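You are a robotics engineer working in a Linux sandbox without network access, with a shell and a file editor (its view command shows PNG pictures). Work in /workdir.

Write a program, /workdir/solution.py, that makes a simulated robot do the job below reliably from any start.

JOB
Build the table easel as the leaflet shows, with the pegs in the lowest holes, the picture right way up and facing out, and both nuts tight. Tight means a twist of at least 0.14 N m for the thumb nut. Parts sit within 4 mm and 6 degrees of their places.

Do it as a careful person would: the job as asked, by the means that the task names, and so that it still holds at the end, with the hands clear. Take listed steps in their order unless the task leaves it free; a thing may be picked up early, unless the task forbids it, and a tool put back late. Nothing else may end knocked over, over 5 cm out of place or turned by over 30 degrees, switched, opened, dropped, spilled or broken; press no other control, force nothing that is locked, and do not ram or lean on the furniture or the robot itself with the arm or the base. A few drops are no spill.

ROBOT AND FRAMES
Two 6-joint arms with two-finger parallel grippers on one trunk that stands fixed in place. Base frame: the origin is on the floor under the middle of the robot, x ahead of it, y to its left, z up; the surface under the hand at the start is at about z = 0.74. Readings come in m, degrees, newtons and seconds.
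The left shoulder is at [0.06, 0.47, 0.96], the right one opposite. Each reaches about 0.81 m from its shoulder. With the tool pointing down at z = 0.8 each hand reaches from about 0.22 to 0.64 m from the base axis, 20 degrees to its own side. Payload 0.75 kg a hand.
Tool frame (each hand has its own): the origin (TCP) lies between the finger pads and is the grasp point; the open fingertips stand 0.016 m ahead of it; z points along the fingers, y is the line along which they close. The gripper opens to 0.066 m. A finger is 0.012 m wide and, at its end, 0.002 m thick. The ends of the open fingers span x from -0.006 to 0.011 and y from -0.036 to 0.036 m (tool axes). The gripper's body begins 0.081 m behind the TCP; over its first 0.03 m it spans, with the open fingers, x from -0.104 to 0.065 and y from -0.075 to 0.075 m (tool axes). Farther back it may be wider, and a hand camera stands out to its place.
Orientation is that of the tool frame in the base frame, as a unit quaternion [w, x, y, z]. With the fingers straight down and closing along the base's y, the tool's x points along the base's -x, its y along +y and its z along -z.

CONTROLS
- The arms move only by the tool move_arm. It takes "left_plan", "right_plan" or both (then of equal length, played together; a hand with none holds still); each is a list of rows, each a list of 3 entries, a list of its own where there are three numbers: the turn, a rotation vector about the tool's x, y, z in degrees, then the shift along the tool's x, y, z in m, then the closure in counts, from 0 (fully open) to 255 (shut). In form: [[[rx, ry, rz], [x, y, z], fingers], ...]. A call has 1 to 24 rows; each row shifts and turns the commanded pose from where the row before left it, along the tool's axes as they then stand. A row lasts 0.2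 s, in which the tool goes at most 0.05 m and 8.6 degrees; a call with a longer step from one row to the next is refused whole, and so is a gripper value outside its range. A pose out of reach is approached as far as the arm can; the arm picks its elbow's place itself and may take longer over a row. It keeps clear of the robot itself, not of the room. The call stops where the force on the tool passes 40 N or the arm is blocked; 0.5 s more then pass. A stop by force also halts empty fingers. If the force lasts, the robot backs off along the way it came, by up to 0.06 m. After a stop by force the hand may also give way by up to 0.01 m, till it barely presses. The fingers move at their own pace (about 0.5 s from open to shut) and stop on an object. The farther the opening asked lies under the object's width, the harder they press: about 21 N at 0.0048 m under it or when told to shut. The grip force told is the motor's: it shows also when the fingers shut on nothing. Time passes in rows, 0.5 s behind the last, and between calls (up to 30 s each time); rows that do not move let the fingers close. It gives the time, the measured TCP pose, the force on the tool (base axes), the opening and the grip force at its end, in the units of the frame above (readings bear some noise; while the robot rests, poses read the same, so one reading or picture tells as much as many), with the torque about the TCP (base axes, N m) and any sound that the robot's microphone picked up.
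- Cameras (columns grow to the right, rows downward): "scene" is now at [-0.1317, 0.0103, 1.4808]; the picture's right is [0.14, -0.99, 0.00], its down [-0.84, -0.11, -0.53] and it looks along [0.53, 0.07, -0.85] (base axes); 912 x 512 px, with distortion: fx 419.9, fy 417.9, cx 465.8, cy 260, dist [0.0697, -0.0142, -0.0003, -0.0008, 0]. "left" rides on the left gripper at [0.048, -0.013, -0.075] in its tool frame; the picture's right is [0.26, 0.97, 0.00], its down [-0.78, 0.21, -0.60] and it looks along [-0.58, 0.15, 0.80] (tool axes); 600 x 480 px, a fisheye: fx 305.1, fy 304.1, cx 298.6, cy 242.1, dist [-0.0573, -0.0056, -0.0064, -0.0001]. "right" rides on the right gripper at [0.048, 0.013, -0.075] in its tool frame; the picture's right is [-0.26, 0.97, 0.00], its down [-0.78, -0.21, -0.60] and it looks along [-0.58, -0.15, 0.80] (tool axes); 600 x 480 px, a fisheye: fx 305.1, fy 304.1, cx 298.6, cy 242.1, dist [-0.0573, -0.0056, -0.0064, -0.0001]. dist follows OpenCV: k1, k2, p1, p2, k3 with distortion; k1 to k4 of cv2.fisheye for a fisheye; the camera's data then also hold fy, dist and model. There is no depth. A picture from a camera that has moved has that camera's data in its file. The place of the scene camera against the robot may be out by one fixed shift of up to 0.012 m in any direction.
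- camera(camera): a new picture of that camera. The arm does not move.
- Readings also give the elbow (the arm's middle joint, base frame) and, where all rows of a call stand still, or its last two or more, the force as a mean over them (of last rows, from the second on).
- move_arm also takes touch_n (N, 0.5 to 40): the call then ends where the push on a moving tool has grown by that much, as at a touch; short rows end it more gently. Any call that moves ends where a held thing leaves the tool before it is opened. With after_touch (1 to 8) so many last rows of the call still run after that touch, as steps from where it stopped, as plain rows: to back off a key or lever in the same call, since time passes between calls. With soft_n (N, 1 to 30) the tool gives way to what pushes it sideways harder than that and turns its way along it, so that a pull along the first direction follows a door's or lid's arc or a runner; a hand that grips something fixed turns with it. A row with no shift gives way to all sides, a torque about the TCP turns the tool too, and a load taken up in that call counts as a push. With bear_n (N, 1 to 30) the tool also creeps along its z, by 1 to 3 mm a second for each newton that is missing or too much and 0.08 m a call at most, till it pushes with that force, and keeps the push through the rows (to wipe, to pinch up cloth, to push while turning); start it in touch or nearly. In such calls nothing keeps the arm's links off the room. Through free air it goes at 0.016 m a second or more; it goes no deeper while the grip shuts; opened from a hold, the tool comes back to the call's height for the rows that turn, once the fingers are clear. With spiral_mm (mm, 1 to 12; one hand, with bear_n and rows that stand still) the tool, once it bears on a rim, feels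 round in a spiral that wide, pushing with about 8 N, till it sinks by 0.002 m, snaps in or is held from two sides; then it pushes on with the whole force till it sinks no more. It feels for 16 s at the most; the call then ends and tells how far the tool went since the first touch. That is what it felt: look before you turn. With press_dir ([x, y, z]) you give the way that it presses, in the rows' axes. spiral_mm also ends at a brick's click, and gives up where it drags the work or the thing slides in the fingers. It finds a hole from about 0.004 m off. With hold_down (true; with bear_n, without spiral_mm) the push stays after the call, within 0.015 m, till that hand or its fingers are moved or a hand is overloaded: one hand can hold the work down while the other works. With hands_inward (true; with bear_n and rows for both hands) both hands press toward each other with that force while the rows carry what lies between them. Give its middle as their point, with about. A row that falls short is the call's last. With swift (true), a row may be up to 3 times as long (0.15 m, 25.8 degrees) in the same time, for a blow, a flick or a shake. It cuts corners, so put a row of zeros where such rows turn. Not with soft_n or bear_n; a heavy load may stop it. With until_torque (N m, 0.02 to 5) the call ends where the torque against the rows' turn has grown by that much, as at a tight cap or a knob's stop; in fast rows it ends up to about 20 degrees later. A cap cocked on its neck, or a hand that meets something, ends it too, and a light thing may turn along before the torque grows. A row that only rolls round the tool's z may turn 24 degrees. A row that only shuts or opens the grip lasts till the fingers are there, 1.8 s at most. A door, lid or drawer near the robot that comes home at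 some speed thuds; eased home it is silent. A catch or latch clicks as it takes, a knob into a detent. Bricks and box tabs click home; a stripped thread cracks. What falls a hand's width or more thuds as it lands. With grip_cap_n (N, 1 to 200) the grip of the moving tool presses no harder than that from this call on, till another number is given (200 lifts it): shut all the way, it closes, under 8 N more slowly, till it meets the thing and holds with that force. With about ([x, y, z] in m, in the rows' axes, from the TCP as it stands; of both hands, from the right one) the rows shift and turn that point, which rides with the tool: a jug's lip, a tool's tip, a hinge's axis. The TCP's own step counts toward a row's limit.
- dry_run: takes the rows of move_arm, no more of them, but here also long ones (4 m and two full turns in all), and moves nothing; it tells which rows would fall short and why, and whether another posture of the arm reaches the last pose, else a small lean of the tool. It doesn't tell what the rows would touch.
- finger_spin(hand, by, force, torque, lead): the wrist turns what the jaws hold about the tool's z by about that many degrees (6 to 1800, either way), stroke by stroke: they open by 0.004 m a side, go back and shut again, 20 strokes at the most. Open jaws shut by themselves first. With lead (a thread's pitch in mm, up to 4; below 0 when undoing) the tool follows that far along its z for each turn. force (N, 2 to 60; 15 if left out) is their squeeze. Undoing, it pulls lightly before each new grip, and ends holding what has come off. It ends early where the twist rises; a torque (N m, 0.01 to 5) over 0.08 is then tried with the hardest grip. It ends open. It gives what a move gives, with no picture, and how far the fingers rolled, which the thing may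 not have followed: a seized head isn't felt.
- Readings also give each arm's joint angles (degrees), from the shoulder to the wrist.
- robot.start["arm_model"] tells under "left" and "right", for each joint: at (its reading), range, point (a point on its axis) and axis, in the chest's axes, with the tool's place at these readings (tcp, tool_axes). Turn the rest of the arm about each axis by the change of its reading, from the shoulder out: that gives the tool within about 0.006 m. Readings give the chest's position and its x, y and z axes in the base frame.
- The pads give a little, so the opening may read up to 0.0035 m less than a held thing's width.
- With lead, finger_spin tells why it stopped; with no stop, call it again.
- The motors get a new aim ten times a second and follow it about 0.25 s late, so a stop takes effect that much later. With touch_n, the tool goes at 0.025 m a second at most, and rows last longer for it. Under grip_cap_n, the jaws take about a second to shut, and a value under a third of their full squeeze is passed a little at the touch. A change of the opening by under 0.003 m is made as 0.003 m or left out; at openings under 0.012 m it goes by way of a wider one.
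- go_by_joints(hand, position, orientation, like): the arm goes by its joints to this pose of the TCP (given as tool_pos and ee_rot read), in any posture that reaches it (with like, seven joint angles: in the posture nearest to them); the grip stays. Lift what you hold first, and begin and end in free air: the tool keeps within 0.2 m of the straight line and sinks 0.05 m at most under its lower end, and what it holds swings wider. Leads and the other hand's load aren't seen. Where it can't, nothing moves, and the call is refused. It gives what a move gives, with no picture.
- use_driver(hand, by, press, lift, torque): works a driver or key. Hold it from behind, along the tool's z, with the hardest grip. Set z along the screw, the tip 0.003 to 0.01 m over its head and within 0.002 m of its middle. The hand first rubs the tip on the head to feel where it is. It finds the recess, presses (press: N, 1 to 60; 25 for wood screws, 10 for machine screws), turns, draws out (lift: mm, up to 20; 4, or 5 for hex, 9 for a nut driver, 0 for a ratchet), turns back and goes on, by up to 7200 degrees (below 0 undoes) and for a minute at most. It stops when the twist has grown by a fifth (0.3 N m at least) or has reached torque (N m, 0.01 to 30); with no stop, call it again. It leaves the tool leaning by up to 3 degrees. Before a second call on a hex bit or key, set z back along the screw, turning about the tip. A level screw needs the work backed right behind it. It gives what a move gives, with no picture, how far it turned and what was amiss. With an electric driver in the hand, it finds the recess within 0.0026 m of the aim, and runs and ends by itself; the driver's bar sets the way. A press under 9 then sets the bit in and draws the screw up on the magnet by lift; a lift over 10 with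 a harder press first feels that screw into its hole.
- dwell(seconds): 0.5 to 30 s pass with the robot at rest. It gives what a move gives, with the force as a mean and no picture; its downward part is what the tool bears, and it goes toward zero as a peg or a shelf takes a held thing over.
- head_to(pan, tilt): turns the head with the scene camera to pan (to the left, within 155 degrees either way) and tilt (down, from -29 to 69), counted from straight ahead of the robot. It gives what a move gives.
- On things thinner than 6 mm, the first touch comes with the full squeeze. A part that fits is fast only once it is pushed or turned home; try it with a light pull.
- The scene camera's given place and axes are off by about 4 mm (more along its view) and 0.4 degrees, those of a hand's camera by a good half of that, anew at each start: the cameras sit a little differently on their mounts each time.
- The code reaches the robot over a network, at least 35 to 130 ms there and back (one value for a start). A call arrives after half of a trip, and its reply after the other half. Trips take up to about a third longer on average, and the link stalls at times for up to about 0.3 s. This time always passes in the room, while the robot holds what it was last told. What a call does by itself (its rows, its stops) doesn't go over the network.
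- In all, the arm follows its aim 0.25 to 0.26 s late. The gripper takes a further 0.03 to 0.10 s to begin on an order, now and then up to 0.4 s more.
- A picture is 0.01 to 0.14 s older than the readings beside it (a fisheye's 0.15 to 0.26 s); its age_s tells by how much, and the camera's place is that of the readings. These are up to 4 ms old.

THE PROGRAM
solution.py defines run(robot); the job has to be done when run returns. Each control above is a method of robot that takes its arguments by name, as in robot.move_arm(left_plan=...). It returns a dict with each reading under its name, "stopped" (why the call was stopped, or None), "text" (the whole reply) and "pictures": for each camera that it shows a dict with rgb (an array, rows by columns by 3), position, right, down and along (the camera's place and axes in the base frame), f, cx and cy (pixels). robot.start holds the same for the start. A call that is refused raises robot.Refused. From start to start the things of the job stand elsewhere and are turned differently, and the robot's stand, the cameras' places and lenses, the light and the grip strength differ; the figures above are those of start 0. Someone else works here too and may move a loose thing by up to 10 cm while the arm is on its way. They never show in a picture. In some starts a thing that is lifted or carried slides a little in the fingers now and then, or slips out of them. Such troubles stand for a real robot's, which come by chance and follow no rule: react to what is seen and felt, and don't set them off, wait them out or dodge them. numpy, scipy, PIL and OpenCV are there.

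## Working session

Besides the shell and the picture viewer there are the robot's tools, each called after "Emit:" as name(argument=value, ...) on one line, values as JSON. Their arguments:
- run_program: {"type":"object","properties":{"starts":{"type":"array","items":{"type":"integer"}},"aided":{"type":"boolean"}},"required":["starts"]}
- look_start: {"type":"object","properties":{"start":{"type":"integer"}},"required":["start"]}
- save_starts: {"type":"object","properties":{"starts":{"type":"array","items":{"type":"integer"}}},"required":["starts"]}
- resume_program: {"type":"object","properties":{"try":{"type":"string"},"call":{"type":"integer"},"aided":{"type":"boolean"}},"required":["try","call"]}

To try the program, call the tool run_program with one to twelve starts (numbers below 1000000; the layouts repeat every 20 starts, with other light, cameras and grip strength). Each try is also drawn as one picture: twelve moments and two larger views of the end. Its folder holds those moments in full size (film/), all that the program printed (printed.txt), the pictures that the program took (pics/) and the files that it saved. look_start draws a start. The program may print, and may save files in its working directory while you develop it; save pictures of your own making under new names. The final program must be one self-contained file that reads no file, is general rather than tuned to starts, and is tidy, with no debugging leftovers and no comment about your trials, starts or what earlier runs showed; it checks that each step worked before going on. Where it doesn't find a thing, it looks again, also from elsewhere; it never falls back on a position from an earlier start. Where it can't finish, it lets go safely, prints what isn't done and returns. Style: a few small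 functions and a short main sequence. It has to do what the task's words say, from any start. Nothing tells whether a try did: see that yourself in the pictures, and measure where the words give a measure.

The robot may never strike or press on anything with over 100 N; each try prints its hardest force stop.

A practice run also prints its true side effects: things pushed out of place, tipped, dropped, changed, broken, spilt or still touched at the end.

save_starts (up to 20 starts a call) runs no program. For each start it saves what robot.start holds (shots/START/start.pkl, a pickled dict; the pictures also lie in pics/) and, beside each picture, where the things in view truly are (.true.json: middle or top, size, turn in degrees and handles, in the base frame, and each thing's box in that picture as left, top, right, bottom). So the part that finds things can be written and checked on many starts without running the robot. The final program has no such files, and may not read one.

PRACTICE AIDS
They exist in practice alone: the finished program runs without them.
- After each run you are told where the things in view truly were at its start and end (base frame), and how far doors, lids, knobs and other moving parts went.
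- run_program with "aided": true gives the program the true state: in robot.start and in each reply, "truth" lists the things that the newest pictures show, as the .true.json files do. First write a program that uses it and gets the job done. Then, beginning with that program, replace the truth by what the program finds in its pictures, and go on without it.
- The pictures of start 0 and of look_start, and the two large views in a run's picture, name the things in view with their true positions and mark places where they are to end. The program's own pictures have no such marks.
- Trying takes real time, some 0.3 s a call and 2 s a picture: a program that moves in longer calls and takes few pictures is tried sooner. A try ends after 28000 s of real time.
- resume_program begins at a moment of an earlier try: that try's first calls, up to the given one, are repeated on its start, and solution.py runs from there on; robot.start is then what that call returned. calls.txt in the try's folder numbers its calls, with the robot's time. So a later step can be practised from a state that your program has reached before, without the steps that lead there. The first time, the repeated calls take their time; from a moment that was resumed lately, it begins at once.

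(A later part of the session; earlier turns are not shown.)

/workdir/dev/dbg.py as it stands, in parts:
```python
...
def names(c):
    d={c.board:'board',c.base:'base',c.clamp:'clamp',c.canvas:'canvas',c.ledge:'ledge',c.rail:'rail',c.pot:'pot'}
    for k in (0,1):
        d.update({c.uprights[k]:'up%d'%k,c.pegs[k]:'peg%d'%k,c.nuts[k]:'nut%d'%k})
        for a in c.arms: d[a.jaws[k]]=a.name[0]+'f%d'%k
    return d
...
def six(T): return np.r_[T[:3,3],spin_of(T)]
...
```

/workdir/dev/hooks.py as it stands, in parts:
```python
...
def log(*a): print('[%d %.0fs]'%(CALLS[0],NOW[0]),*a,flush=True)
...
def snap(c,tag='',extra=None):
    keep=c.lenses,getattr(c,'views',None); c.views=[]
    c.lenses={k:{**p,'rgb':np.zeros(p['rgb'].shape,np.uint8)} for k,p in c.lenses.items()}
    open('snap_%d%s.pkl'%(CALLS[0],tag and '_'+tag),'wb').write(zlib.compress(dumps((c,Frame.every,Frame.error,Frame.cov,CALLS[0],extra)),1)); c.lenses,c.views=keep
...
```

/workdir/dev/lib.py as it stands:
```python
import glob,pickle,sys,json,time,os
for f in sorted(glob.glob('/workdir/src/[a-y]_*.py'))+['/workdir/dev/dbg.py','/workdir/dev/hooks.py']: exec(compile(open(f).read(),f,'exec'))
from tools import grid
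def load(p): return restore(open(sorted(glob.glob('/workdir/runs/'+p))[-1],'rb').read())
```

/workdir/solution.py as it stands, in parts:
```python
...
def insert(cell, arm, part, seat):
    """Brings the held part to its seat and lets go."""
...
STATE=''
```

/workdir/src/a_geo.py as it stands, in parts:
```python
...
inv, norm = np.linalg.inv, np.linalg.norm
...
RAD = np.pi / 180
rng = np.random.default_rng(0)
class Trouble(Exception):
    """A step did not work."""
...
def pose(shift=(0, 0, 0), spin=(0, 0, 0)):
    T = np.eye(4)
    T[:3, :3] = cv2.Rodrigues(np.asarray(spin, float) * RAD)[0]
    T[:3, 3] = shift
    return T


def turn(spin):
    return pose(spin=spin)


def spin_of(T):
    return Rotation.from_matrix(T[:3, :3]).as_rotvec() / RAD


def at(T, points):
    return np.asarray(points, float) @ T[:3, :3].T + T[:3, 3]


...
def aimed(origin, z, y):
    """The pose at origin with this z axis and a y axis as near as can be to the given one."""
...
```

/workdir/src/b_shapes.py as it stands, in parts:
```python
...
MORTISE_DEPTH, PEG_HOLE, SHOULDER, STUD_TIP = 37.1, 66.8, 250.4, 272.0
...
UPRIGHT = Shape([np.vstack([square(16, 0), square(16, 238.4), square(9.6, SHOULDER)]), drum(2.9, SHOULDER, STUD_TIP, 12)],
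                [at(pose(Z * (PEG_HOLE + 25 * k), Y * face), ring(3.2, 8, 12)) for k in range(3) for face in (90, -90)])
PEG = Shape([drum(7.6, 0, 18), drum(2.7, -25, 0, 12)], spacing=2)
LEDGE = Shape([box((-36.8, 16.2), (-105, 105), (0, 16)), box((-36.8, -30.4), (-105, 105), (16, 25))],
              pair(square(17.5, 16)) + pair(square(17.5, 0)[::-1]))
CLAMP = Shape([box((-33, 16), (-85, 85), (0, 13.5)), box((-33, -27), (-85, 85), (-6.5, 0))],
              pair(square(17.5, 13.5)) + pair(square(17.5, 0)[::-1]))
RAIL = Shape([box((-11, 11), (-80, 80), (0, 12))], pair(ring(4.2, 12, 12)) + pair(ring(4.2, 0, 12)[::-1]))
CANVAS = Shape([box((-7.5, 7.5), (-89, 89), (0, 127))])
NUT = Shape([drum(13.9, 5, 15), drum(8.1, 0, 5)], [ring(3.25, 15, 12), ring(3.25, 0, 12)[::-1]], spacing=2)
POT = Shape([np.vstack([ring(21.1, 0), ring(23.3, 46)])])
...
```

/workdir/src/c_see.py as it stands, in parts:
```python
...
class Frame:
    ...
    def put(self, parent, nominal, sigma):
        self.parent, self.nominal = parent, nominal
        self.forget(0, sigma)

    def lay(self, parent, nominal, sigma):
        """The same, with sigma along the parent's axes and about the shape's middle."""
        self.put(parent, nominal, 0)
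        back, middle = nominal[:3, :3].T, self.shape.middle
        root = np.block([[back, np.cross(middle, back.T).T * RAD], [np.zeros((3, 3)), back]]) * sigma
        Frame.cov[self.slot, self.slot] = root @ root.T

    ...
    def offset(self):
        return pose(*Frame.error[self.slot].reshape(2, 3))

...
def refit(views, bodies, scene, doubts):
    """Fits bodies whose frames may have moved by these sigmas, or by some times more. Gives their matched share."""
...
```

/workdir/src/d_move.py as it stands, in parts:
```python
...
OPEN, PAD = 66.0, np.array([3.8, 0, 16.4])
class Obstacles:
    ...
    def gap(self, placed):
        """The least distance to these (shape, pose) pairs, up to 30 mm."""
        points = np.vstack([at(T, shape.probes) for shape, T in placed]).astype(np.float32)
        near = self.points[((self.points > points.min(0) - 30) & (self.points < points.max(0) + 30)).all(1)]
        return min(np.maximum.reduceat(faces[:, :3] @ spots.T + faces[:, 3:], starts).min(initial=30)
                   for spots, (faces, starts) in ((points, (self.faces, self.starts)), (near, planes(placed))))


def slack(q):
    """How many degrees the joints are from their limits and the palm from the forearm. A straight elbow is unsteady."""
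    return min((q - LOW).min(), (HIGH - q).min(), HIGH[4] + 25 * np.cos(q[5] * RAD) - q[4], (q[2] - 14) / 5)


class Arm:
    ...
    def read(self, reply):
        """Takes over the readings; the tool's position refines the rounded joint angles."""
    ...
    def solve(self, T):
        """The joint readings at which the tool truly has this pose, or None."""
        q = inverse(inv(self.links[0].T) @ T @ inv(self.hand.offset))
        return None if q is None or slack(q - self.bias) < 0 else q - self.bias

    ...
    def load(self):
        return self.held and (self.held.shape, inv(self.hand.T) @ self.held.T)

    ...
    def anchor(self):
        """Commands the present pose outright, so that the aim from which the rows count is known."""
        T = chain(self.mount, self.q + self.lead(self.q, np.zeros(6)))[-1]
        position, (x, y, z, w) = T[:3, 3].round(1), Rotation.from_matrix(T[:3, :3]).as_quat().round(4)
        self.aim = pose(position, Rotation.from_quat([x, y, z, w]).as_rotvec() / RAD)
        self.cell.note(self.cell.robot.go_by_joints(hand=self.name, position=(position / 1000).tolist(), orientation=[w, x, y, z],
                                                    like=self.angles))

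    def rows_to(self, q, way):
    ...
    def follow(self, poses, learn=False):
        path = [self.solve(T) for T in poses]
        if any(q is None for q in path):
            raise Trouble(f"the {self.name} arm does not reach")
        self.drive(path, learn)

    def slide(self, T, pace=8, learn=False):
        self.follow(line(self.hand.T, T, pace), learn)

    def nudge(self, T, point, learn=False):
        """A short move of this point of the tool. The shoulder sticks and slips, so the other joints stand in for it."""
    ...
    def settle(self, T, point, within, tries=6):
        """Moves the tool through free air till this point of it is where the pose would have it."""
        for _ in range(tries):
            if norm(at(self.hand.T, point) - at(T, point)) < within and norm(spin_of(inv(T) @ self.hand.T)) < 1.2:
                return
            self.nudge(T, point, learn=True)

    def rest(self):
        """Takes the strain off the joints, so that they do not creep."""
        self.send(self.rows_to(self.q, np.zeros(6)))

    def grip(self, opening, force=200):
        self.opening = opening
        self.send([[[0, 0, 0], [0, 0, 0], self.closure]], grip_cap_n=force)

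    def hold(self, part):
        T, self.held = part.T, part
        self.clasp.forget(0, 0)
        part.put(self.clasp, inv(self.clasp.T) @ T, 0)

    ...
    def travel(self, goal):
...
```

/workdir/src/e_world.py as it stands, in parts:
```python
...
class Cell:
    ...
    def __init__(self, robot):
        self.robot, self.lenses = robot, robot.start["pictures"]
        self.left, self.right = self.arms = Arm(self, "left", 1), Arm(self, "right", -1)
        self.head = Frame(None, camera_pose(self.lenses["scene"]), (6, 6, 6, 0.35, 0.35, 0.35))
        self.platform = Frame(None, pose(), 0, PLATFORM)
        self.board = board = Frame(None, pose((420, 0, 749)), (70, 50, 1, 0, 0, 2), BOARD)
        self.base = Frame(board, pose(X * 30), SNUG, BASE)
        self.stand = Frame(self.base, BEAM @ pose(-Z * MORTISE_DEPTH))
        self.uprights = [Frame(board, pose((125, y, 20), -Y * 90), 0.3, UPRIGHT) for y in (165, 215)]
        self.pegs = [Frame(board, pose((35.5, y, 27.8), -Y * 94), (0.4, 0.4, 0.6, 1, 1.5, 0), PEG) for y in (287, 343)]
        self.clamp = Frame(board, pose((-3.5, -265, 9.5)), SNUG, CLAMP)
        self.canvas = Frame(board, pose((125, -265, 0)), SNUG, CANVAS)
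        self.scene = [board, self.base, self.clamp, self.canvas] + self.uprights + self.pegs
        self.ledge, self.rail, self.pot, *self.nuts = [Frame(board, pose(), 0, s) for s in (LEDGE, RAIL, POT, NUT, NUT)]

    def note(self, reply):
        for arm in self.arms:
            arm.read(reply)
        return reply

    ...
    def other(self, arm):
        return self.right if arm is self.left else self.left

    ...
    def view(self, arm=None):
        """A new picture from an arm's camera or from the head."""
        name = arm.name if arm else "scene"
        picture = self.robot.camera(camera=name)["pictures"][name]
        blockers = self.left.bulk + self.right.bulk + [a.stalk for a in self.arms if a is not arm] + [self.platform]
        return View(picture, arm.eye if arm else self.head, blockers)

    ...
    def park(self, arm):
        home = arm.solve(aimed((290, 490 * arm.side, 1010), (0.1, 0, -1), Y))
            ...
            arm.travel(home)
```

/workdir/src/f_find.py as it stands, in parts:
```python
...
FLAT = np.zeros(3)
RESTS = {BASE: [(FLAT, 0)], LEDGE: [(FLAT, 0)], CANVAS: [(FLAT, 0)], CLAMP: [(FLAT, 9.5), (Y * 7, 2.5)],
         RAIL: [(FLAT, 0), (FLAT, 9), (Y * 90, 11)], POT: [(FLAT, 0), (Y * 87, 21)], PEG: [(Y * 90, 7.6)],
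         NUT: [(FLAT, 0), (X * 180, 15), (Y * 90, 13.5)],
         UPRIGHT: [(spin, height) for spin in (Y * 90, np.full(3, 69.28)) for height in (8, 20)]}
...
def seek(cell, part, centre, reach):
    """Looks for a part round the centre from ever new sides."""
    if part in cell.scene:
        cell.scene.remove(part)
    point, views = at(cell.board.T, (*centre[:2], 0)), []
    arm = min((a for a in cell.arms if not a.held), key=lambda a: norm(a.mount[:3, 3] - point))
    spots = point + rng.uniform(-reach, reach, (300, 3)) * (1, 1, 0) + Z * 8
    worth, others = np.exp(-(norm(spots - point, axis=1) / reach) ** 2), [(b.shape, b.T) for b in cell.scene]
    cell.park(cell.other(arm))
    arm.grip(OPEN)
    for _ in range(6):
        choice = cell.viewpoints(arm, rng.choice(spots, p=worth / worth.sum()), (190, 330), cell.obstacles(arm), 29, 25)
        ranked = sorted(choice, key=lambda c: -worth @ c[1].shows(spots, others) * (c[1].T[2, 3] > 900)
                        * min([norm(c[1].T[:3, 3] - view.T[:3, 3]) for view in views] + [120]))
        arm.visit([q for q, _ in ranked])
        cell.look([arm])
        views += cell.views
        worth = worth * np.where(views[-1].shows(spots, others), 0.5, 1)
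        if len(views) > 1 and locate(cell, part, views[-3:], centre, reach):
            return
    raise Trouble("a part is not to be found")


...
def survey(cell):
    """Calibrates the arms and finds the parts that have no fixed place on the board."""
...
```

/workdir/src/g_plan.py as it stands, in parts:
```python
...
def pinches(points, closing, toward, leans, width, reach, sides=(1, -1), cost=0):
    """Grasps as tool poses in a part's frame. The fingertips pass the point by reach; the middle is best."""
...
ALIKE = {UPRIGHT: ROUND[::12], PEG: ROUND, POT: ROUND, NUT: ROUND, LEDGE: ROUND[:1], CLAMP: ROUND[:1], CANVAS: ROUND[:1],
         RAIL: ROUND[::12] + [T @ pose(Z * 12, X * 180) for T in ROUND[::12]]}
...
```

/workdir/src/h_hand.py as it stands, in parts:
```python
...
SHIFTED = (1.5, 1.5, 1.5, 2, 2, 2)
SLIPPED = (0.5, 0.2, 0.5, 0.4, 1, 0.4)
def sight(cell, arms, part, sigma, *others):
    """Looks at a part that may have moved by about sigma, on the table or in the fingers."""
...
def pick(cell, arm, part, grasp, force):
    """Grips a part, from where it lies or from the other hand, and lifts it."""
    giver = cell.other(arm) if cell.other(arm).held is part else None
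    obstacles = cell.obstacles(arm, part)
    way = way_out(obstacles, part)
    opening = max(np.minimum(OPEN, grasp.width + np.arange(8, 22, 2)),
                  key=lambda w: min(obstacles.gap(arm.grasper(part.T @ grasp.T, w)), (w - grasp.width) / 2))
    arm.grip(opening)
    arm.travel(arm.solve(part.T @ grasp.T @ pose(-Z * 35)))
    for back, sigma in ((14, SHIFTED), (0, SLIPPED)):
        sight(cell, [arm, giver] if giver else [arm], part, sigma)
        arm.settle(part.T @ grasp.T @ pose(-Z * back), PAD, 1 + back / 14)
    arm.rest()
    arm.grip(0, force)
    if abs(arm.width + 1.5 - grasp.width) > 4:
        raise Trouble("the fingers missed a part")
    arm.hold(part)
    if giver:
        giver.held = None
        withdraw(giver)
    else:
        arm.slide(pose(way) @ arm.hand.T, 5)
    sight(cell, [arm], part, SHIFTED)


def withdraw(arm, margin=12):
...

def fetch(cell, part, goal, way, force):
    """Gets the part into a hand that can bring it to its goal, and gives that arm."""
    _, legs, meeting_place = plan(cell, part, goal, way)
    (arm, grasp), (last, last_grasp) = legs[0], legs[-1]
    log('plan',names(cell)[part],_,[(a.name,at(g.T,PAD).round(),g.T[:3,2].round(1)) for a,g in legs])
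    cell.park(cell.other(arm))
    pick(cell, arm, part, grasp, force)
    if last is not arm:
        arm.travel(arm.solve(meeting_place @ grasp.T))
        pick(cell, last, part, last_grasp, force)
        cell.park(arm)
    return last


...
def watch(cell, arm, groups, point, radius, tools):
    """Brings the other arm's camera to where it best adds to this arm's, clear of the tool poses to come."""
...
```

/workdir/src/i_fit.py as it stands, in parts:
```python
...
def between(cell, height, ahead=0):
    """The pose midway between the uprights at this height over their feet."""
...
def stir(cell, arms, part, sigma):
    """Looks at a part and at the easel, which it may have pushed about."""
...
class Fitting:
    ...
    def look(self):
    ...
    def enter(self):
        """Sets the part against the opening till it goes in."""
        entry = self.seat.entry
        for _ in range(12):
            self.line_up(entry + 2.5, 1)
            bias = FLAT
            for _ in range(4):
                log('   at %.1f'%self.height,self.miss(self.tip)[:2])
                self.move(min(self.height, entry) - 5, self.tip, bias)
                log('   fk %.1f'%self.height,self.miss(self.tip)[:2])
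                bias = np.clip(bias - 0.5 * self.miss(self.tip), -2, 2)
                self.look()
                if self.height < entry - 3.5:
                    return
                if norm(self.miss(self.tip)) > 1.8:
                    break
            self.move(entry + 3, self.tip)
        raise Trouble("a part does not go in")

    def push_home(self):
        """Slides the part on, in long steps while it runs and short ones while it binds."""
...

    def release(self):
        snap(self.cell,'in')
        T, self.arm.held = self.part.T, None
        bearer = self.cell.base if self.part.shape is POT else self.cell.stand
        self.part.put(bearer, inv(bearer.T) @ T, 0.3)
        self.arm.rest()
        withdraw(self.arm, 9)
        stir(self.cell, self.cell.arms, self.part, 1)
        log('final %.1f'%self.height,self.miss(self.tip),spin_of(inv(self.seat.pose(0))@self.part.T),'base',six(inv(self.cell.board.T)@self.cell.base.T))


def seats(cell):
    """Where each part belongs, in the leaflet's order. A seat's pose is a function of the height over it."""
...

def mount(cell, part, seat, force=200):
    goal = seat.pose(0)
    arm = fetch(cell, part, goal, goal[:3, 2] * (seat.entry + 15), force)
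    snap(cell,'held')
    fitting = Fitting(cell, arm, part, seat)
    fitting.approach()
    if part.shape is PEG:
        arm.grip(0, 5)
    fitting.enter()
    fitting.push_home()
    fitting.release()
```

```bash
cd /workdir; cat layouts.txt | head -70; ls runs
```

```text
== 0 [0.339, 0.05, 0.764] -90.0 [0.8, 0.32, 0.049]
   blue dipper pot    [0.106, 0.276, 0.772] 108.0 0 [0.047, 0.046, 0.046] 
   blue tray          [0.26, -0.185, 0.752] -90.0 0 [0.1, 0.13, 0.025] 
   canvas clamp bar   [-0.012, -0.265, 0.762] -90.0 0 [0.17, 0.049, 0.02] 
   canvas ledge       [-0.096, -0.265, 0.761] -90.0 0 [0.21, 0.053, 0.025] 
   easel base         [0.03, 0.0, 0.776] -90.0 0 [0.22, 0.23, 0.054] 
   easel head rail    [0.03, -0.285, 0.76] 92.0 90 [0.16, 0.022, 0.012] 
   easel leaflet      [0.29, 0.271, 0.873] -95.0 0 [0.42, 0.193, 0.265] 
   easel upright      [-0.011, 0.165, 0.769] -90.0 90 [0.016, 0.016, 0.272] 
   easel upright      [-0.011, 0.215, 0.769] -90.0 90 [0.016, 0.016, 0.272] 
   flower canvas      [0.125, -0.265, 0.812] -90.0 0 [0.178, 0.015, 0.127] 
   ledge peg          [0.039, 0.287, 0.777] -90.0 94 [0.016, 0.016, 0.043] 
   ledge peg          [0.039, 0.343, 0.777] -90.0 94 [0.016, 0.016, 0.043] 
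   thumb nut          [-0.024, 0.269, 0.756] 177.0 0 [0.028, 0.028, 0.015] 
   thumb nut          [-0.014, 0.364, 0.756] 87.0 0 [0.028, 0.028, 0.015] 
== 1 [0.389, -0.05, 0.764] -90.0 [0.8, 0.32, 0.049]
   blue dipper pot    [0.105, 0.397, 0.772] -179.0 0 [0.047, 0.046, 0.046] 
   blue tray          [0.26, -0.185, 0.752] -90.0 0 [0.1, 0.13, 0.025] 
   canvas clamp bar   [-0.012, -0.265, 0.762] -90.0 0 [0.17, 0.049, 0.02] 
   canvas ledge       [-0.096, -0.265, 0.761] -90.0 0 [0.21, 0.053, 0.025] 
   easel base         [0.03, 0.0, 0.776] -90.0 0 [0.22, 0.23, 0.054] 
   easel head rail    [0.06, -0.265, 0.764] -90.0 0 [0.16, 0.022, 0.012] 
   easel leaflet      [0.293, 0.295, 0.873] -95.0 0 [0.42, 0.193, 0.265] 
   easel upright      [-0.011, 0.165, 0.769] -90.0 90 [0.016, 0.016, 0.272] 
   easel upright      [-0.011, 0.215, 0.769] -90.0 90 [0.016, 0.016, 0.272] 
   flower canvas      [0.125, -0.265, 0.812] -90.0 0 [0.178, 0.015, 0.127] 
   ledge peg          [0.039, 0.287, 0.777] -90.0 94 [0.016, 0.016, 0.043] 
   ledge peg          [0.039, 0.343, 0.777] -90.0 94 [0.016, 0.016, 0.043] 
   thumb nut          [-0.12, 0.299, 0.756] 131.0 0 [0.028, 0.028, 0.015] 
   thumb nut          [-0.044, 0.364, 0.756] -112.0 0 [0.028, 0.028, 0.015] 
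== 2 [0.339, -0.05, 0.764] -90.0 [0.8, 0.32, 0.049]
   blue dipper pot    [0.128, 0.351, 0.772] 24.0 0 [0.047, 0.046, 0.046] 
   blue tray          [0.26, -0.185, 0.752] -90.0 0 [0.1, 0.13, 0.025] 
   canvas clamp bar   [-0.012, -0.265, 0.762] -90.0 0 [0.17, 0.049, 0.02] 
   canvas ledge       [-0.096, -0.265, 0.761] -90.0 0 [0.21, 0.053, 0.025] 
   easel base         [0.03, 0.0, 0.776] -90.0 0 [0.22, 0.23, 0.054] 
   easel head rail    [0.06, -0.265, 0.764] -90.0 0 [0.16, 0.022, 0.012] 
   easel upright      [-0.011, 0.165, 0.769] -90.0 90 [0.016, 0.016, 0.272] 
   easel upright      [-0.011, 0.215, 0.769] -90.0 90 [0.016, 0.016, 0.272] 
   flower canvas      [0.125, -0.265, 0.812] -90.0 0 [0.178, 0.015, 0.127] 
   ledge peg          [0.039, 0.287, 0.777] -90.0 94 [0.016, 0.016, 0.043] 
   ledge peg          [0.039, 0.343, 0.777] -90.0 94 [0.016, 0.016, 0.043] 
   thumb nut          [-0.028, 0.275, 0.756] 127.0 0 [0.028, 0.028, 0.015] 
   thumb nut          [-0.013, 0.352, 0.756] 162.0 0 [0.028, 0.028, 0.015] 
== 3 [0.439, -0.05, 0.764] -90.0 [0.8, 0.32, 0.049]
   blue dipper pot    [-0.004, 0.417, 0.768] -60.0 16 [0.047, 0.046, 0.046] 
   canvas clamp bar   [-0.012, -0.265, 0.762] -90.0 0 [0.17, 0.049, 0.02] 
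   canvas ledge       [-0.127, -0.263, 0.761] 93.0 0 [0.21, 0.053, 0.025] 
   easel base         [0.03, 0.0, 0.776] -90.0 0 [0.22, 0.23, 0.054] 
   easel head rail    [0.06, -0.265, 0.764] -90.0 0 [0.16, 0.022, 0.012] 
   easel upright      [-0.011, 0.165, 0.769] -90.0 90 [0.016, 0.016, 0.272] 
   easel upright      [-0.011, 0.215, 0.769] -90.0 90 [0.016, 0.016, 0.272] 
   flower canvas      [0.125, -0.265, 0.812] -90.0 0 [0.178, 0.015, 0.127] 
   ledge peg          [0.039, 0.287, 0.777] -90.0 94 [0.016, 0.016, 0.043] 
   ledge peg          [0.039, 0.343, 0.777] -90.0 94 [0.016, 0.016, 0.043] 
   thumb nut          [-0.128, 0.309, 0.756] 78.0 0 [0.028, 0.028, 0.015] 
   thumb nut          [-0.081, 0.41, 0.751] 43.0 42 [0.028, 0.028, 0.015] 
== 4 [0.439, 0.0, 0.764] -90.0 [0.8, 0.32, 0.049]
   blue dipper pot    [0.116, 0.362, 0.772] 139.0 0 [0.047, 0.046, 0.046] 
   blue tray          [0.26, -0.185, 0.752] -90.0 0 [0.1, 0.13, 0.025] 
   canvas clamp bar   [-0.012, -0.265, 0.762] -90.0 0 [0.17, 0.049, 0.02] 
   canvas ledge       [-0.096, -0.265, 0.761] -90.0 0 [0.21, 0.053, 0.025] 
   easel base         [0.03, 0.0, 0.776] -90.0 0 [0.22, 0.23, 0.054] 
   easel head rail    [0.06, -0.265, 0.764] -90.0 0 [0.16, 0.022, 0.012] 
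   easel upright      [-0.011, 0.165, 0.769] -90.0 90 [0.016, 0.016, 0.272] 
   easel upright      [-0.011, 0.215, 0.769] -90.0 90 [0.016, 0.016, 0.272] 
   flower canvas      [0.125, -0.265, 0.812] -90.0 0 [0.178, 0.015, 0.127] 
   ledge peg          [0.039, 0.287, 0.777] -90.0 94 [0.016, 0.016, 0.043] 
   ledge peg          [0.039, 0.343, 0.777] -90.0 94 [0.016, 0.016, 0.043] 
   thumb nut          [-0.04, 0.387, 0.756] 0.0 0 [0.028, 0.028, 0.015] 
002_start1
003_start0
004_start1
005_start1
006_start1
007_start1
008_start1
009_start1
010_start0
010_start3
011_start5
012_start5
013_start5
014_start5
015_start5
016_start5
017_start5
018_start5
019_start5
020_start5
021_start5
022_start5
023_start5
```

```bash
cd /workdir; cat dev/dbg.py; cat dev/p3.py; tail -40 runs/023_start5/printed.txt; ls runs/023_start5 | head -40
```

```text
import pickle, time, base64, zlib
np.set_printoptions(precision=2,suppress=True,linewidth=220)
def reset(): Frame.every,Frame.error,Frame.cov=[],np.zeros(0),np.zeros((0,0))
def overlay(view,bodies,scene,s=2,crop=None):
    im=cv2.resize(np.ascontiguousarray(view.picture['rgb'][:,:,::-1]),None,fx=s,fy=s,interpolation=cv2.INTER_CUBIC)
    for b,k in view.edges(bodies,scene).items():
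        px,n,_,_=view.predict(b,k); m,c=view.nearest_edges(px,n,2)
        for u,ok in zip(px,(abs(m)<1)&(c>0)): cv2.circle(im,tuple(int(x) for x in np.round(((u+.5)*s-.5)*4)),3,(255,60,0) if ok else (0,0,255),-1,cv2.LINE_AA,2)
    return im[::-1,::-1] if view.picture.get('model')=='fisheye' else im
def names(c):
    d={c.board:'board',c.base:'base',c.clamp:'clamp',c.canvas:'canvas',c.ledge:'ledge',c.rail:'rail',c.pot:'pot'}
    for k in (0,1):
        d.update({c.uprights[k]:'up%d'%k,c.pegs[k]:'peg%d'%k,c.nuts[k]:'nut%d'%k})
        for a in c.arms: d[a.jaws[k]]=a.name[0]+'f%d'%k
    return d
def tell(c,r): n=names(c); return ' '.join('%s %.2f/%d'%(n[b],*v) for b,v in r.items() if v[1])
def six(T): return np.r_[T[:3,3],spin_of(T)]
def sigma(f): return np.sqrt(np.diag(Frame.cov)[f.slot])
from lib import *
import p1
for k in [k for k in p1.__dict__ if not k.startswith('__')]: globals()[k]=p1.__dict__[k]
for xb,yb,pull in ((489,-50,0),(489,50,0),(489,-50,45),(439,0,0),(339,50,0),(339,-50,0)):
    c=world(xb,yb,pull); print('==',xb,yb,pull)
    S=p1.seats(c)
    for n,p,T,run in S[:-2]: p.put(c.base,T,0)
    for n,p,T,run in S[-2:]:
      for arm in c.arms:
        ob=c.obstacles(None,p); out=[]
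        for lean in (0,15,30,45,52,60,67,75,82,90):
          best=(0,0,0)
          for side in (1,-1):
            g=pinches([Z*11],Y,-Z,[lean],27.5,4,[side])[0]
            ok=[]
            for a in range(-180,180,5):
                qs=[arm.solve(c.base.T@T@pose(Z*h,Z*a)@g.T) for h in (0,10)]
                ok.append(all(q is not None and slack(q)>3 for q in qs) and ob.gap(arm.body(qs[0],36)[:3])>8 and ob.gap(arm.body(qs[0],36)[3:])>1.5)
            r=''.join('1' if o else '0' for o in ok*2); L=min(72,max(map(len,r.split('0'))))
            best=max(best,(L*5,side,r.find('1'*L)*5-180))
          out.append('%d:%d%s'%(lean,best[0],'+' if best[1]>0 else '-'))
        print(n,arm.name[0],*out)
[1216 1813s] look ['l', 'r'] base 0.82 easel 0.88 nut1 0.82
[1223 1824s] stroke 12 w 25.5 25.5 err [ 0.12  0.72 -1.01] [-3.07 -2.71 -4.62] twist 0.28 10.1
[1226 1830s] [0.67 0.02 0.09] pegs -1.8 -0.1 canvas [ 3.74 -0.36 -0.67] base [34.58 -0.71 -0.52]
[1230 1831s] look ['l', 'r'] base 0.82 easel 0.89 nut1 0.79
[1237 1842s] stroke 12 w 26.2 26.2 err [-0.    0.06 -1.29] [-1.   -2.22 -2.5 ] twist 0.37 12.1
[1240 1847s] [ 0.85 -0.06  0.11] pegs -1.6 0.1 canvas [ 3.9  -0.17 -0.86] base [34.53 -0.72 -0.49]
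[1244 1849s] look ['l', 'r'] base 0.85 easel 0.89 nut1 0.82
[1250 1858s] stroke 16 w 25.8 25.5 err [-0.79 -0.36 -0.82] [-0.9  -2.42 -1.45] twist 0.24 13.3
[1253 1864s] [ 0.8 -0.   0.1] pegs -1.3 0.3 canvas [ 3.9   0.14 -1.03] base [34.56 -0.72 -0.61]
[1257 1866s] look ['l', 'r'] base 0.85 easel 0.87 nut1 0.89
[1262 1874s] stroke 16 w 25.8 25.1 err [-0.01  0.44 -1.21] [-1.98 -2.63 -2.43] twist 0.26 12.7
[1265 1880s] [ 0.83 -0.01  0.1 ] pegs -1.4 0.2 canvas [ 4.04  0.06 -1.24] base [34.4  -0.6  -0.58]
[1269 1882s] look ['l', 'r'] base 0.81 easel 0.89 nut1 0.88
[1273 1889s] stroke 200 w 25.8 23.2 err [ 1.1   0.36 -0.34] [-3.52 -4.51 -0.19] twist 0.46 21.1
[1276 1895s] [ 0.92 -0.02  0.24] pegs -1.4 0.4 canvas [ 4.13  0.16 -1.31] base [34.52 -0.59 -0.52]
[1280 1897s] look ['l', 'r'] base 0.79 easel 0.88 nut1 0.91
[1280 1897s] [0.5  0.04 0.19] pegs -0.9 0.6 canvas [ 3.91  0.12 -1.39] base [33.96  2.14 -0.41]
[1282 1901s] pegs -0.9 0.6 canvas [ 3.91  0.12 -1.39] base [33.96  2.14 -0.41]
calls.txt
film
film.png
look_1216.jpg
look_1230.jpg
look_1244.jpg
look_1257.jpg
look_1269.jpg
look_1280.jpg
moves.pkl
pics
printed.txt
snap_1282_end.pkl
snap_1282_tight.pkl
snap_1282_true.pkl
solution.py
```

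```bash
cd /workdir; python - <<'E'
import re
def sub(f,a,b,n=1):
    s=open(f).read(); assert s.count(a)>=1,(f,a); open(f,'w').write(s.replace(a,b) if n==0 else s.replace(a,b,n))
# ---- fitting
sub('src/i_fit.py',"if self.height < entry - 3.5:","if self.height < entry - min(3.5, entry / 4):")
sub('src/i_fit.py','''    fitting.enter()
    fitting.push_home()
    fitting.release()
''','''    try:
        fitting.enter()
        if part.shape is not NUT:
            fitting.push_home()
    except Trouble:
        fitting.back_out()
        raise
    fitting.release()
    if not seated(cell, part):
        raise Trouble("it does not sit right")
''')
sub('src/i_fit.py','''    def release(self):
''','''    def back_out(self):
        if self.arm.width > 4:
            way = self.seat.pose(0)[:3, 2] * (self.seat.entry + 15 - self.height)
            self.arm.slide(pose(way) @ self.arm.hand.T, 5)

    def release(self):
''')
sub('src/i_fit.py','''def mount(cell, part, seat, force=200):
    goal = seat.pose(0)
    arm = fetch(cell, part, goal, goal[:3, 2] * (seat.entry + 15), force)
''','''def offset(cell, part):
    """A part's pose in the frame of its seat."""
    return inv(seats(cell)[part].pose(0)) @ part.T


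def seated(cell, part):
    """Whether a part is in its seat. A nut may still be high on its stud, and what can be pushed home a little off."""
    T, room = offset(cell, part), {NUT: (3, 3, 8.5), PEG: (3, 3, 12), CANVAS: (6, 12, 4)}.get(part.shape, 4)
    return part in cell.easel and (abs(T[:3, 3]) < room).all() and T[2, 2] > np.cos(12 * RAD)


def mount(cell, part):
    seat = seats(cell)[part]
    goal = seat.pose(0)
    arm = fetch(cell, part, goal, goal[:3, 2] * (seat.entry + 15), 10 if part.shape is POT else 200)
''')
# ---- hand
sub('src/h_hand.py','''    arm.hold(part)
    if giver:
        giver.held = None
        withdraw(giver)
    else:
''','''    arm.hold(part)
    if giver:
        giver.held = None
        withdraw(giver)
    else:
        cell.taken_from = part.T
''')
sub('src/h_hand.py','''def fetch(''','''def put_down(cell, arm):
    """Lays the held part back where it lay, or else on a free spot of the board, as level as the grip allows."""
    part, (shape, load) = arm.held, arm.load
    obstacles, places, options = cell.obstacles(arm, part), [(pose(Z) @ cell.taken_from @ S, 0) for S in ALIKE[shape]], []
    for (spin, _), _ in product(RESTS[shape], range(1500)):
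        tilt = rng.normal(size=3) * rng.choice((0, 0, 10, 30)) * (shape is not CANVAS)
        T = pose(rng.uniform((-140, -380, 0), (140, 380, 0)), Z * rng.uniform(0, 360)) @ turn(tilt) @ turn(spin)
        places.append((cell.board.T @ pose(Z * (1.5 - at(T, shape.corners)[:, 2].min())) @ T, 1 + norm(tilt) / 5))
    for T, cost in places:
        postures = [arm.solve(pose(Z * height) @ T @ inv(load)) for height in (0, 20, 40)]
        if all(q is not None for q in postures):
            room = obstacles.gap(arm.body(postures[0], arm.width + 12))
            if room > 2 and (not cost or obstacles.gap([(shape, pose(Z * 25) @ T)]) > 23):
                options.append((cost + 10 / room + 10 / (min(map(slack, postures)) + 1), T))
    if not options:
        raise Trouble("it cannot be put down")
    T = min(options, key=lambda option: option[0])[1]
    arm.travel(arm.solve(pose(Z * 40) @ T @ inv(load)))
    sight(cell, [arm], part, SLIPPED)
    arm.settle(pose(Z * 15) @ T @ inv(arm.load[1]), PAD, 1.5)
    arm.slide(T @ inv(arm.load[1]), 4)
    arm.rest()
    part.lay(cell.board, inv(cell.board.T) @ part.T, SHIFTED)
    arm.held = None
    withdraw(arm)


def fetch(''')
s=open('src/h_hand.py').read()
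open('src/h_hand.py','w').write(s.rstrip()+'''


def behold(cell, groups, point, radius):
    """Brings the cameras of the empty hands to where they best show these groups of bodies near the point."""
    for arm in sorted(cell.arms, key=lambda arm: -norm(arm.mount[:3, 3] - point)):
        if not cell.other(arm).held:
            watch(cell, arm, groups, point, radius, [])
''')
sub('src/d_move.py','''        self.cell.note(self.cell.robot.go_by_joints(hand=self.name, position=(position / 1000).tolist(), orientation=[w, x, y, z],
                                                    like=self.angles))
''','''        with suppress(self.cell.robot.Refused):
            self.cell.note(self.cell.robot.go_by_joints(hand=self.name, position=(position / 1000).tolist(),
                                                        orientation=[w, x, y, z], like=self.angles))
''')
sub('src/d_move.py','''learn=True)



    def visit''','''learn=True)

    def visit''')
sub('src/f_find.py','''    point, views = at(cell.board.T, (*centre[:2], 0)), []
''','''    point, views, last = at(cell.board.T, (*centre[:2], 0)), [], inv(cell.board.T) @ part.T
''')
sub('src/f_find.py','''    raise Trouble("a part is not to be found")''','''    part.put(cell.board, last, 0)
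    raise Trouble("it is not to be found")''')
E
cat > src/j_nut.py <<'E'


# ---------------------------------------------------------------- truing up

def pusher(cell, part, spot, way):
    """The arm and the tool pose, in the frame of the part's seat, with the most room to push at this spot."""
    seat, obstacles, options = seats(cell)[part].pose(0), cell.obstacles(None, part), []
    for arm, _ in product(cell.arms, range(500)):
        T = aimed(spot, rng.normal(way, 0.4), rng.normal(size=3)) @ pose(-PAD)
        skew = abs(T[:3, 0] @ way)
        postures = [arm.solve(seat @ pose(way * distance) @ T) for distance in (-35, 2)]
        if T[:3, 2] @ way > 0.6 and skew < 0.4 and all(q is not None for q in postures):
            body = arm.body(postures[1], 0)
            room = min(obstacles.gap(body), obstacles.gap(body[:3]) / 4, *(slack(q) / 2 for q in postures))
            options.append((room - 2 * skew, arm, pose(-way * 5 * skew) @ T))
    room, arm, T = max(options, key=lambda option: option[0], default=(0, None, None))
    log('shove',names(cell)[part],room,arm and (arm.name,T[:3,2]))
    if room < 0.3:
        raise Trouble("it cannot be pushed to its place")
    return arm, T


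def shove(cell, part, spot, way):
    """Pushes a part along way with shut fingertips, till they stand where this spot of it belongs."""
    seat, (arm, T) = seats(cell)[part], pusher(cell, part, spot, way)

    def tool(distance):
        return seat.pose(0) @ pose(way * distance) @ T

    cell.park(cell.other(arm))
    arm.grip(0)
    arm.travel(arm.solve(tool(-35)))
    watch(cell, arm, [seat.partners], at(seat.pose(0), spot), 60, [tool(-35), tool(0)])
    for distance in (-18, -10, -4, 0, 1.5, 3, 5, 7):
        stir(cell, cell.arms, part, 0.3 + 1.5 * np.r_[abs(way), FLAT])
        reached = (at(inv(tool(0) @ inv(T)) @ arm.hand.T, PAD) - at(T, PAD)) @ way
        log('  reached %.1f'%reached,offset(cell,part)[:3,3],'base',six(inv(cell.board.T)@cell.base.T)[[0,1,5]])
        if reached > -1:
            break
        arm.nudge(tool(distance), PAD)
    part.put(part.parent, inv(part.parent.T) @ part.T @ pose(-way * (offset(cell, part)[:3, 3] @ way)), 0.5)
    arm.slide(tool(-35))
    if reached < -2.5:
        raise Trouble("it does not go home")


def true_up(cell):
    """Pushes back the pegs and the canvas, which creep when the easel is rocked."""
    for peg in cell.pegs:
        shove(cell, peg, np.array([-2, 0, 18]), -Z)
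    aside = offset(cell, cell.canvas)[1, 3]
    if abs(aside) > 2:
        shove(cell, cell.canvas, np.array([0, 89 * np.sign(aside), 35]), -Y * np.sign(aside))


# ---------------------------------------------------------------- tightening

TWISTS = pinches([Z * 12], Y, -Z, range(24, 73, 6), 27.5, 5.5)
NOTCH, TIGHT = 5, 0.18


def widest_swing(cell, nut):
    """The arm that can swing farthest round the nut, and its tool poses in the nut's frame, clockwise."""
    obstacles, swings = cell.obstacles(None, nut), []

    def free(arm, T):
        postures = [arm.solve(nut.T @ pose(Z * height) @ T) for height in (4, -7)]
        return all(q is not None and slack(q) > 4.5 for q in postures) and obstacles.gap(arm.body(postures[1], 42)[:3]) > 8

    for arm, grasp in product(cell.arms, TWISTS):
        flagged = [(free(arm, T), T) for T in (turn(-Z * angle) @ grasp.T for angle in range(0, 360, NOTCH))]
        swings += [(arm, [T for _, T in run][:25]) for ok, run in groupby(flagged * 2, key=lambda f: f[0]) if ok]
    arm, swing = max(swings, key=lambda swing: len(swing[1]), default=(None, []))
    if len(swing) < 5:
        raise Trouble("there is no room to turn it")
    return arm, swing


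def stroke(cell, arm, nut, swing, force):
    """Swings back, grips the nut, turns it, bearing down a little, and lets go. Gives the twist read at the end."""
    nearest = np.argmin([norm(spin_of(inv(nut.T @ T) @ arm.hand.T)) for T in swing])
    arm.follow([nut.T @ T for T in swing[nearest::-2] + swing[:1]])
    stir(cell, [arm], nut, (0.3, 0.3, 0.3, 0.1, 0.1, 0))
    arm.settle(nut.T @ swing[0], PAD, 1.2)
    e0=(inv(nut.T)@arm.hand.T@inv(swing[0]))[:3,3]
    arm.rest()
    arm.grip(0, force)
    if not 22 < arm.width < 30:
        raise Trouble("the fingers missed it")
    arm.follow([nut.T @ pose(-Z * min(1, k / 3)) @ T for k, T in enumerate(swing[1:], 1)])
    twist = arm.torque @ nut.T[:3, 2]
    log('stroke',force,'w %.1f'%arm.width,'err',e0,(inv(nut.T)@arm.hand.T@inv(swing[-1]))[:3,3],'twist %.2f'%twist,arm.squeeze,'h %.2f'%offset(cell,nut)[2,3],'base',six(inv(cell.board.T)@cell.base.T)[[0,1,5]])
    arm.rest()
    arm.grip(42)
    return twist


def tighten(cell, nut):
    """Runs a nut down with a light grip, then tightens it with short, hard strokes."""
    arm, swing = widest_swing(cell, nut)
    log('swing',arm.name,len(swing))
    cell.park(cell.other(arm))
    arm.grip(42)
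    arm.travel(arm.solve(nut.T @ swing[0] @ pose(-Z * 25)))
    stir(cell, [arm], nut, 0.3)
    arm.settle(nut.T @ swing[0], PAD, 2)
    idle = cell.idle_twists.setdefault(nut, [])
    for _ in range(4500 // (NOTCH * len(swing))):
        twist = stroke(cell, arm, nut, swing, 7)
        if len(idle) > 2 and twist - np.median(idle) > 0.06 and offset(cell, nut)[2, 3] < 1.5:
            snap(cell,'seated',(swing,))
            if any(stroke(cell, arm, nut, swing[-7:], 200) - np.median(idle) > TIGHT for _ in range(3)):
                return withdraw(arm, 0)
        elif offset(cell, nut)[2, 3] > 1:
            idle.append(twist)
    raise Trouble("it does not get tight")
E
cat > src/k_main.py <<'E'


# ---------------------------------------------------------------- the job

NAMES = {POT: "the pot", UPRIGHT: "an upright", PEG: "a peg", LEDGE: "the ledge", CANVAS: "the canvas",
         CLAMP: "the clamp bar", RAIL: "the head rail", NUT: "a thumb nut"}


def clear_hands(cell):
    """Takes the empty hands away; a hand that has lost its part is empty, too."""
    for arm in cell.arms:
        if arm.held and arm.width < 4:
            arm.held.put(cell.board, inv(cell.board.T) @ arm.held.T, 0)
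            cell.scene.remove(arm.held)
            arm.held = None
        if not arm.held and cell.obstacles(arm).gap(arm.body(arm.q, arm.width)) < 10:
            with suppress(Trouble):
                withdraw(arm, 12 + 20 * (arm.width < 4))
        arm.anchor()
        if not arm.held:
            with suppress(Trouble):
                cell.park(arm)


def found_at(cell, part, parent, T):
    """Whether a close look from two sides shows the part near this pose."""
    part.put(parent, inv(parent.T) @ T, 0)
    cell.scene = [other for other in cell.scene if other is not part] + [part]
    behold(cell, [[part]], at(T, part.shape.middle), 100)
    return cell.look(cell.arms, ([part], [(part, SHIFTED)]))[0] > 0.66


def recover(cell, part, attempt):
    """After trouble: finds the easel and the part anew, and leaves the hands empty."""
    clear_hands(cell)
    refit([cell.view()], [cell.base] + cell.easel, cell.scene, [(cell.base, (6, 6, 0, 0, 0, 2))])
    last, seat = part.T, seats(cell)[part]
    for arm in cell.arms:
        if arm.held:
            behold(cell, [[part]], at(last, part.shape.middle), 100)
            sight(cell, cell.arms, part, SHIFTED)
            cell.park(cell.other(arm))
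            return put_down(cell, arm)
    places = [(cell.board, last)] * (part in cell.scene)
    if norm(offset(cell, part)[:2, 3]) < 12 and offset(cell, part)[2, 3] < seat.entry + 20:
        places.insert(0, (cell.stand, seat.pose(6 * (part.shape is NUT) * (part not in cell.idle_twists))))
    if not any(found_at(cell, part, *place) for place in places):
        part.put(cell.board, inv(cell.board.T) @ last, 0)
        seek(cell, part, at(inv(cell.board.T) @ last, part.shape.middle) + rng.normal(size=3) * 25 * (attempt - 1), 140)


def install(cell, part):
    """Puts a part in its place, in several attempts if need be."""
    for attempt in range(7):
        try:
            if attempt:
                recover(cell, part, attempt)
            if not seated(cell, part):
                mount(cell, part)
            snap(cell,names(cell)[part])
            if part.shape is NUT:
                tighten(cell, part)
            return
        except Trouble as trouble:
            print(f"Trouble with {NAMES[part.shape]}: {trouble}.")
            snap(cell,'trouble')
    raise Trouble(f"{NAMES[part.shape]} and what follows it")
E
cat > dev/s4.py <<'E'
def offs(c): return 'pegs %.1f %.1f'%tuple(offset(c,p)[2,3] for p in c.pegs),'canvas',six(offset(c,c.canvas))[:3],'base',six(inv(c.board.T)@c.base.T)[[0,1,5]]
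def steps(c):
    if not STATE: survey(c); snap(c,'survey')
    for part in list(seats(c))[:LAST]:
        log('=====',names(c)[part],time.ctime())
        if not (STATE and part.shape is not NUT and seated(c,part)): install(c,part)
    if LAST>10:
        snap(c,'tight')
        for a in c.arms: c.park(a)
        behold(c,[c.pegs[:1],c.pegs[1:],[c.canvas]],between(c,PEG_HOLE,20)[:3,3],100); stir(c,c.arms,c.canvas,1); log(*offs(c))
        true_up(c); log(*offs(c))
    for a in c.arms: c.park(a)
    log('done',time.ctime())
LAST=11
E
python - <<'E'
s=open('/workdir/src/e_world.py').read()
s=s.replace("for s in (LEDGE, RAIL, POT, NUT, NUT)]\n","for s in (LEDGE, RAIL, POT, NUT, NUT)]\n        self.taken_from, self.idle_twists, self.views = None, {}, []\n")
open('/workdir/src/e_world.py','w').write(s)
E
cat dev/p1.py | head -40
```

```text
from lib import *
class R:
    def __init__(s,k): s.start=pickle.load(open('/workdir/shots/%d/start.pkl'%k,'rb'))
def world(xb,yb,pull):
    reset(); c=Cell(R(0)); c.board.put(None,pose((xb,yb,749)),0); c.base.put(c.board,pose(X*(30-pull)),0)
    for p,T in ((c.ledge,pose((-85.7,-265,0))),(c.rail,pose((60,-265,9))),(c.pot,pose((100,380,0))),(c.nuts[0],pose((-120,280,0))),(c.nuts[1],pose((-40,370,0)))):
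        p.put(c.board,T,0); c.scene.append(p)
    return c
def seats(c):
    U=lambda y,z=0,x=0: BEAM@pose((x,y,z-MORTISE_DEPTH))
    return [('up0',c.uprights[0],U(-60),50),('up1',c.uprights[1],U(60),50),('pot',c.pot,pose((-80,0,10)),25),
      ('peg0',c.pegs[0],U(-60,PEG_HOLE,-8)@turn(-Y*90),35),('peg1',c.pegs[1],U(60,PEG_HOLE,-8)@turn(-Y*90),35),
      ('ledge',c.ledge,U(0,74.4),210),('canvas',c.canvas,U(0,90.4,-16),30),('clamp',c.clamp,U(0,217.4),72),('rail',c.rail,U(0,SHOULDER),32),
      ('nut0',c.nuts[0],U(-60,SHOULDER+12),20),('nut1',c.nuts[1],U(60,SHOULDER+12),20)]
if __name__=='__main__':
  for xb,yb,pull,rev in eval(sys.argv[1]):
    c=world(xb,yb,pull); print('==',xb,yb,pull)
    if rev: c.ledge.put(c.board,pose((-137,-265,0),Z*180),0); c.rail.put(c.board,pose((24,-285,11),Y*90),0)
    for n,p,S,run in seats(c):
        T=c.base.T@S; t=time.time()
        try: cost,legs,M=plan(c,p,T,T[:3,2]*run)
        except Trouble as e: cost,legs,M=np.inf,[],None
        print(n,'%.1f'%cost,' '.join('%s %.1f %s z%s x%s'%(a.name[0],g.cost,at(g.T,PAD-Z*4).round(),g.T[:3,2].round(1),g.T[:3,0].round(1)) for a,g in legs),'' if M is None else M[:3,3].round(),'%.0fs'%(time.time()-t),flush=True)
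        p.put(c.base,S,0)
```

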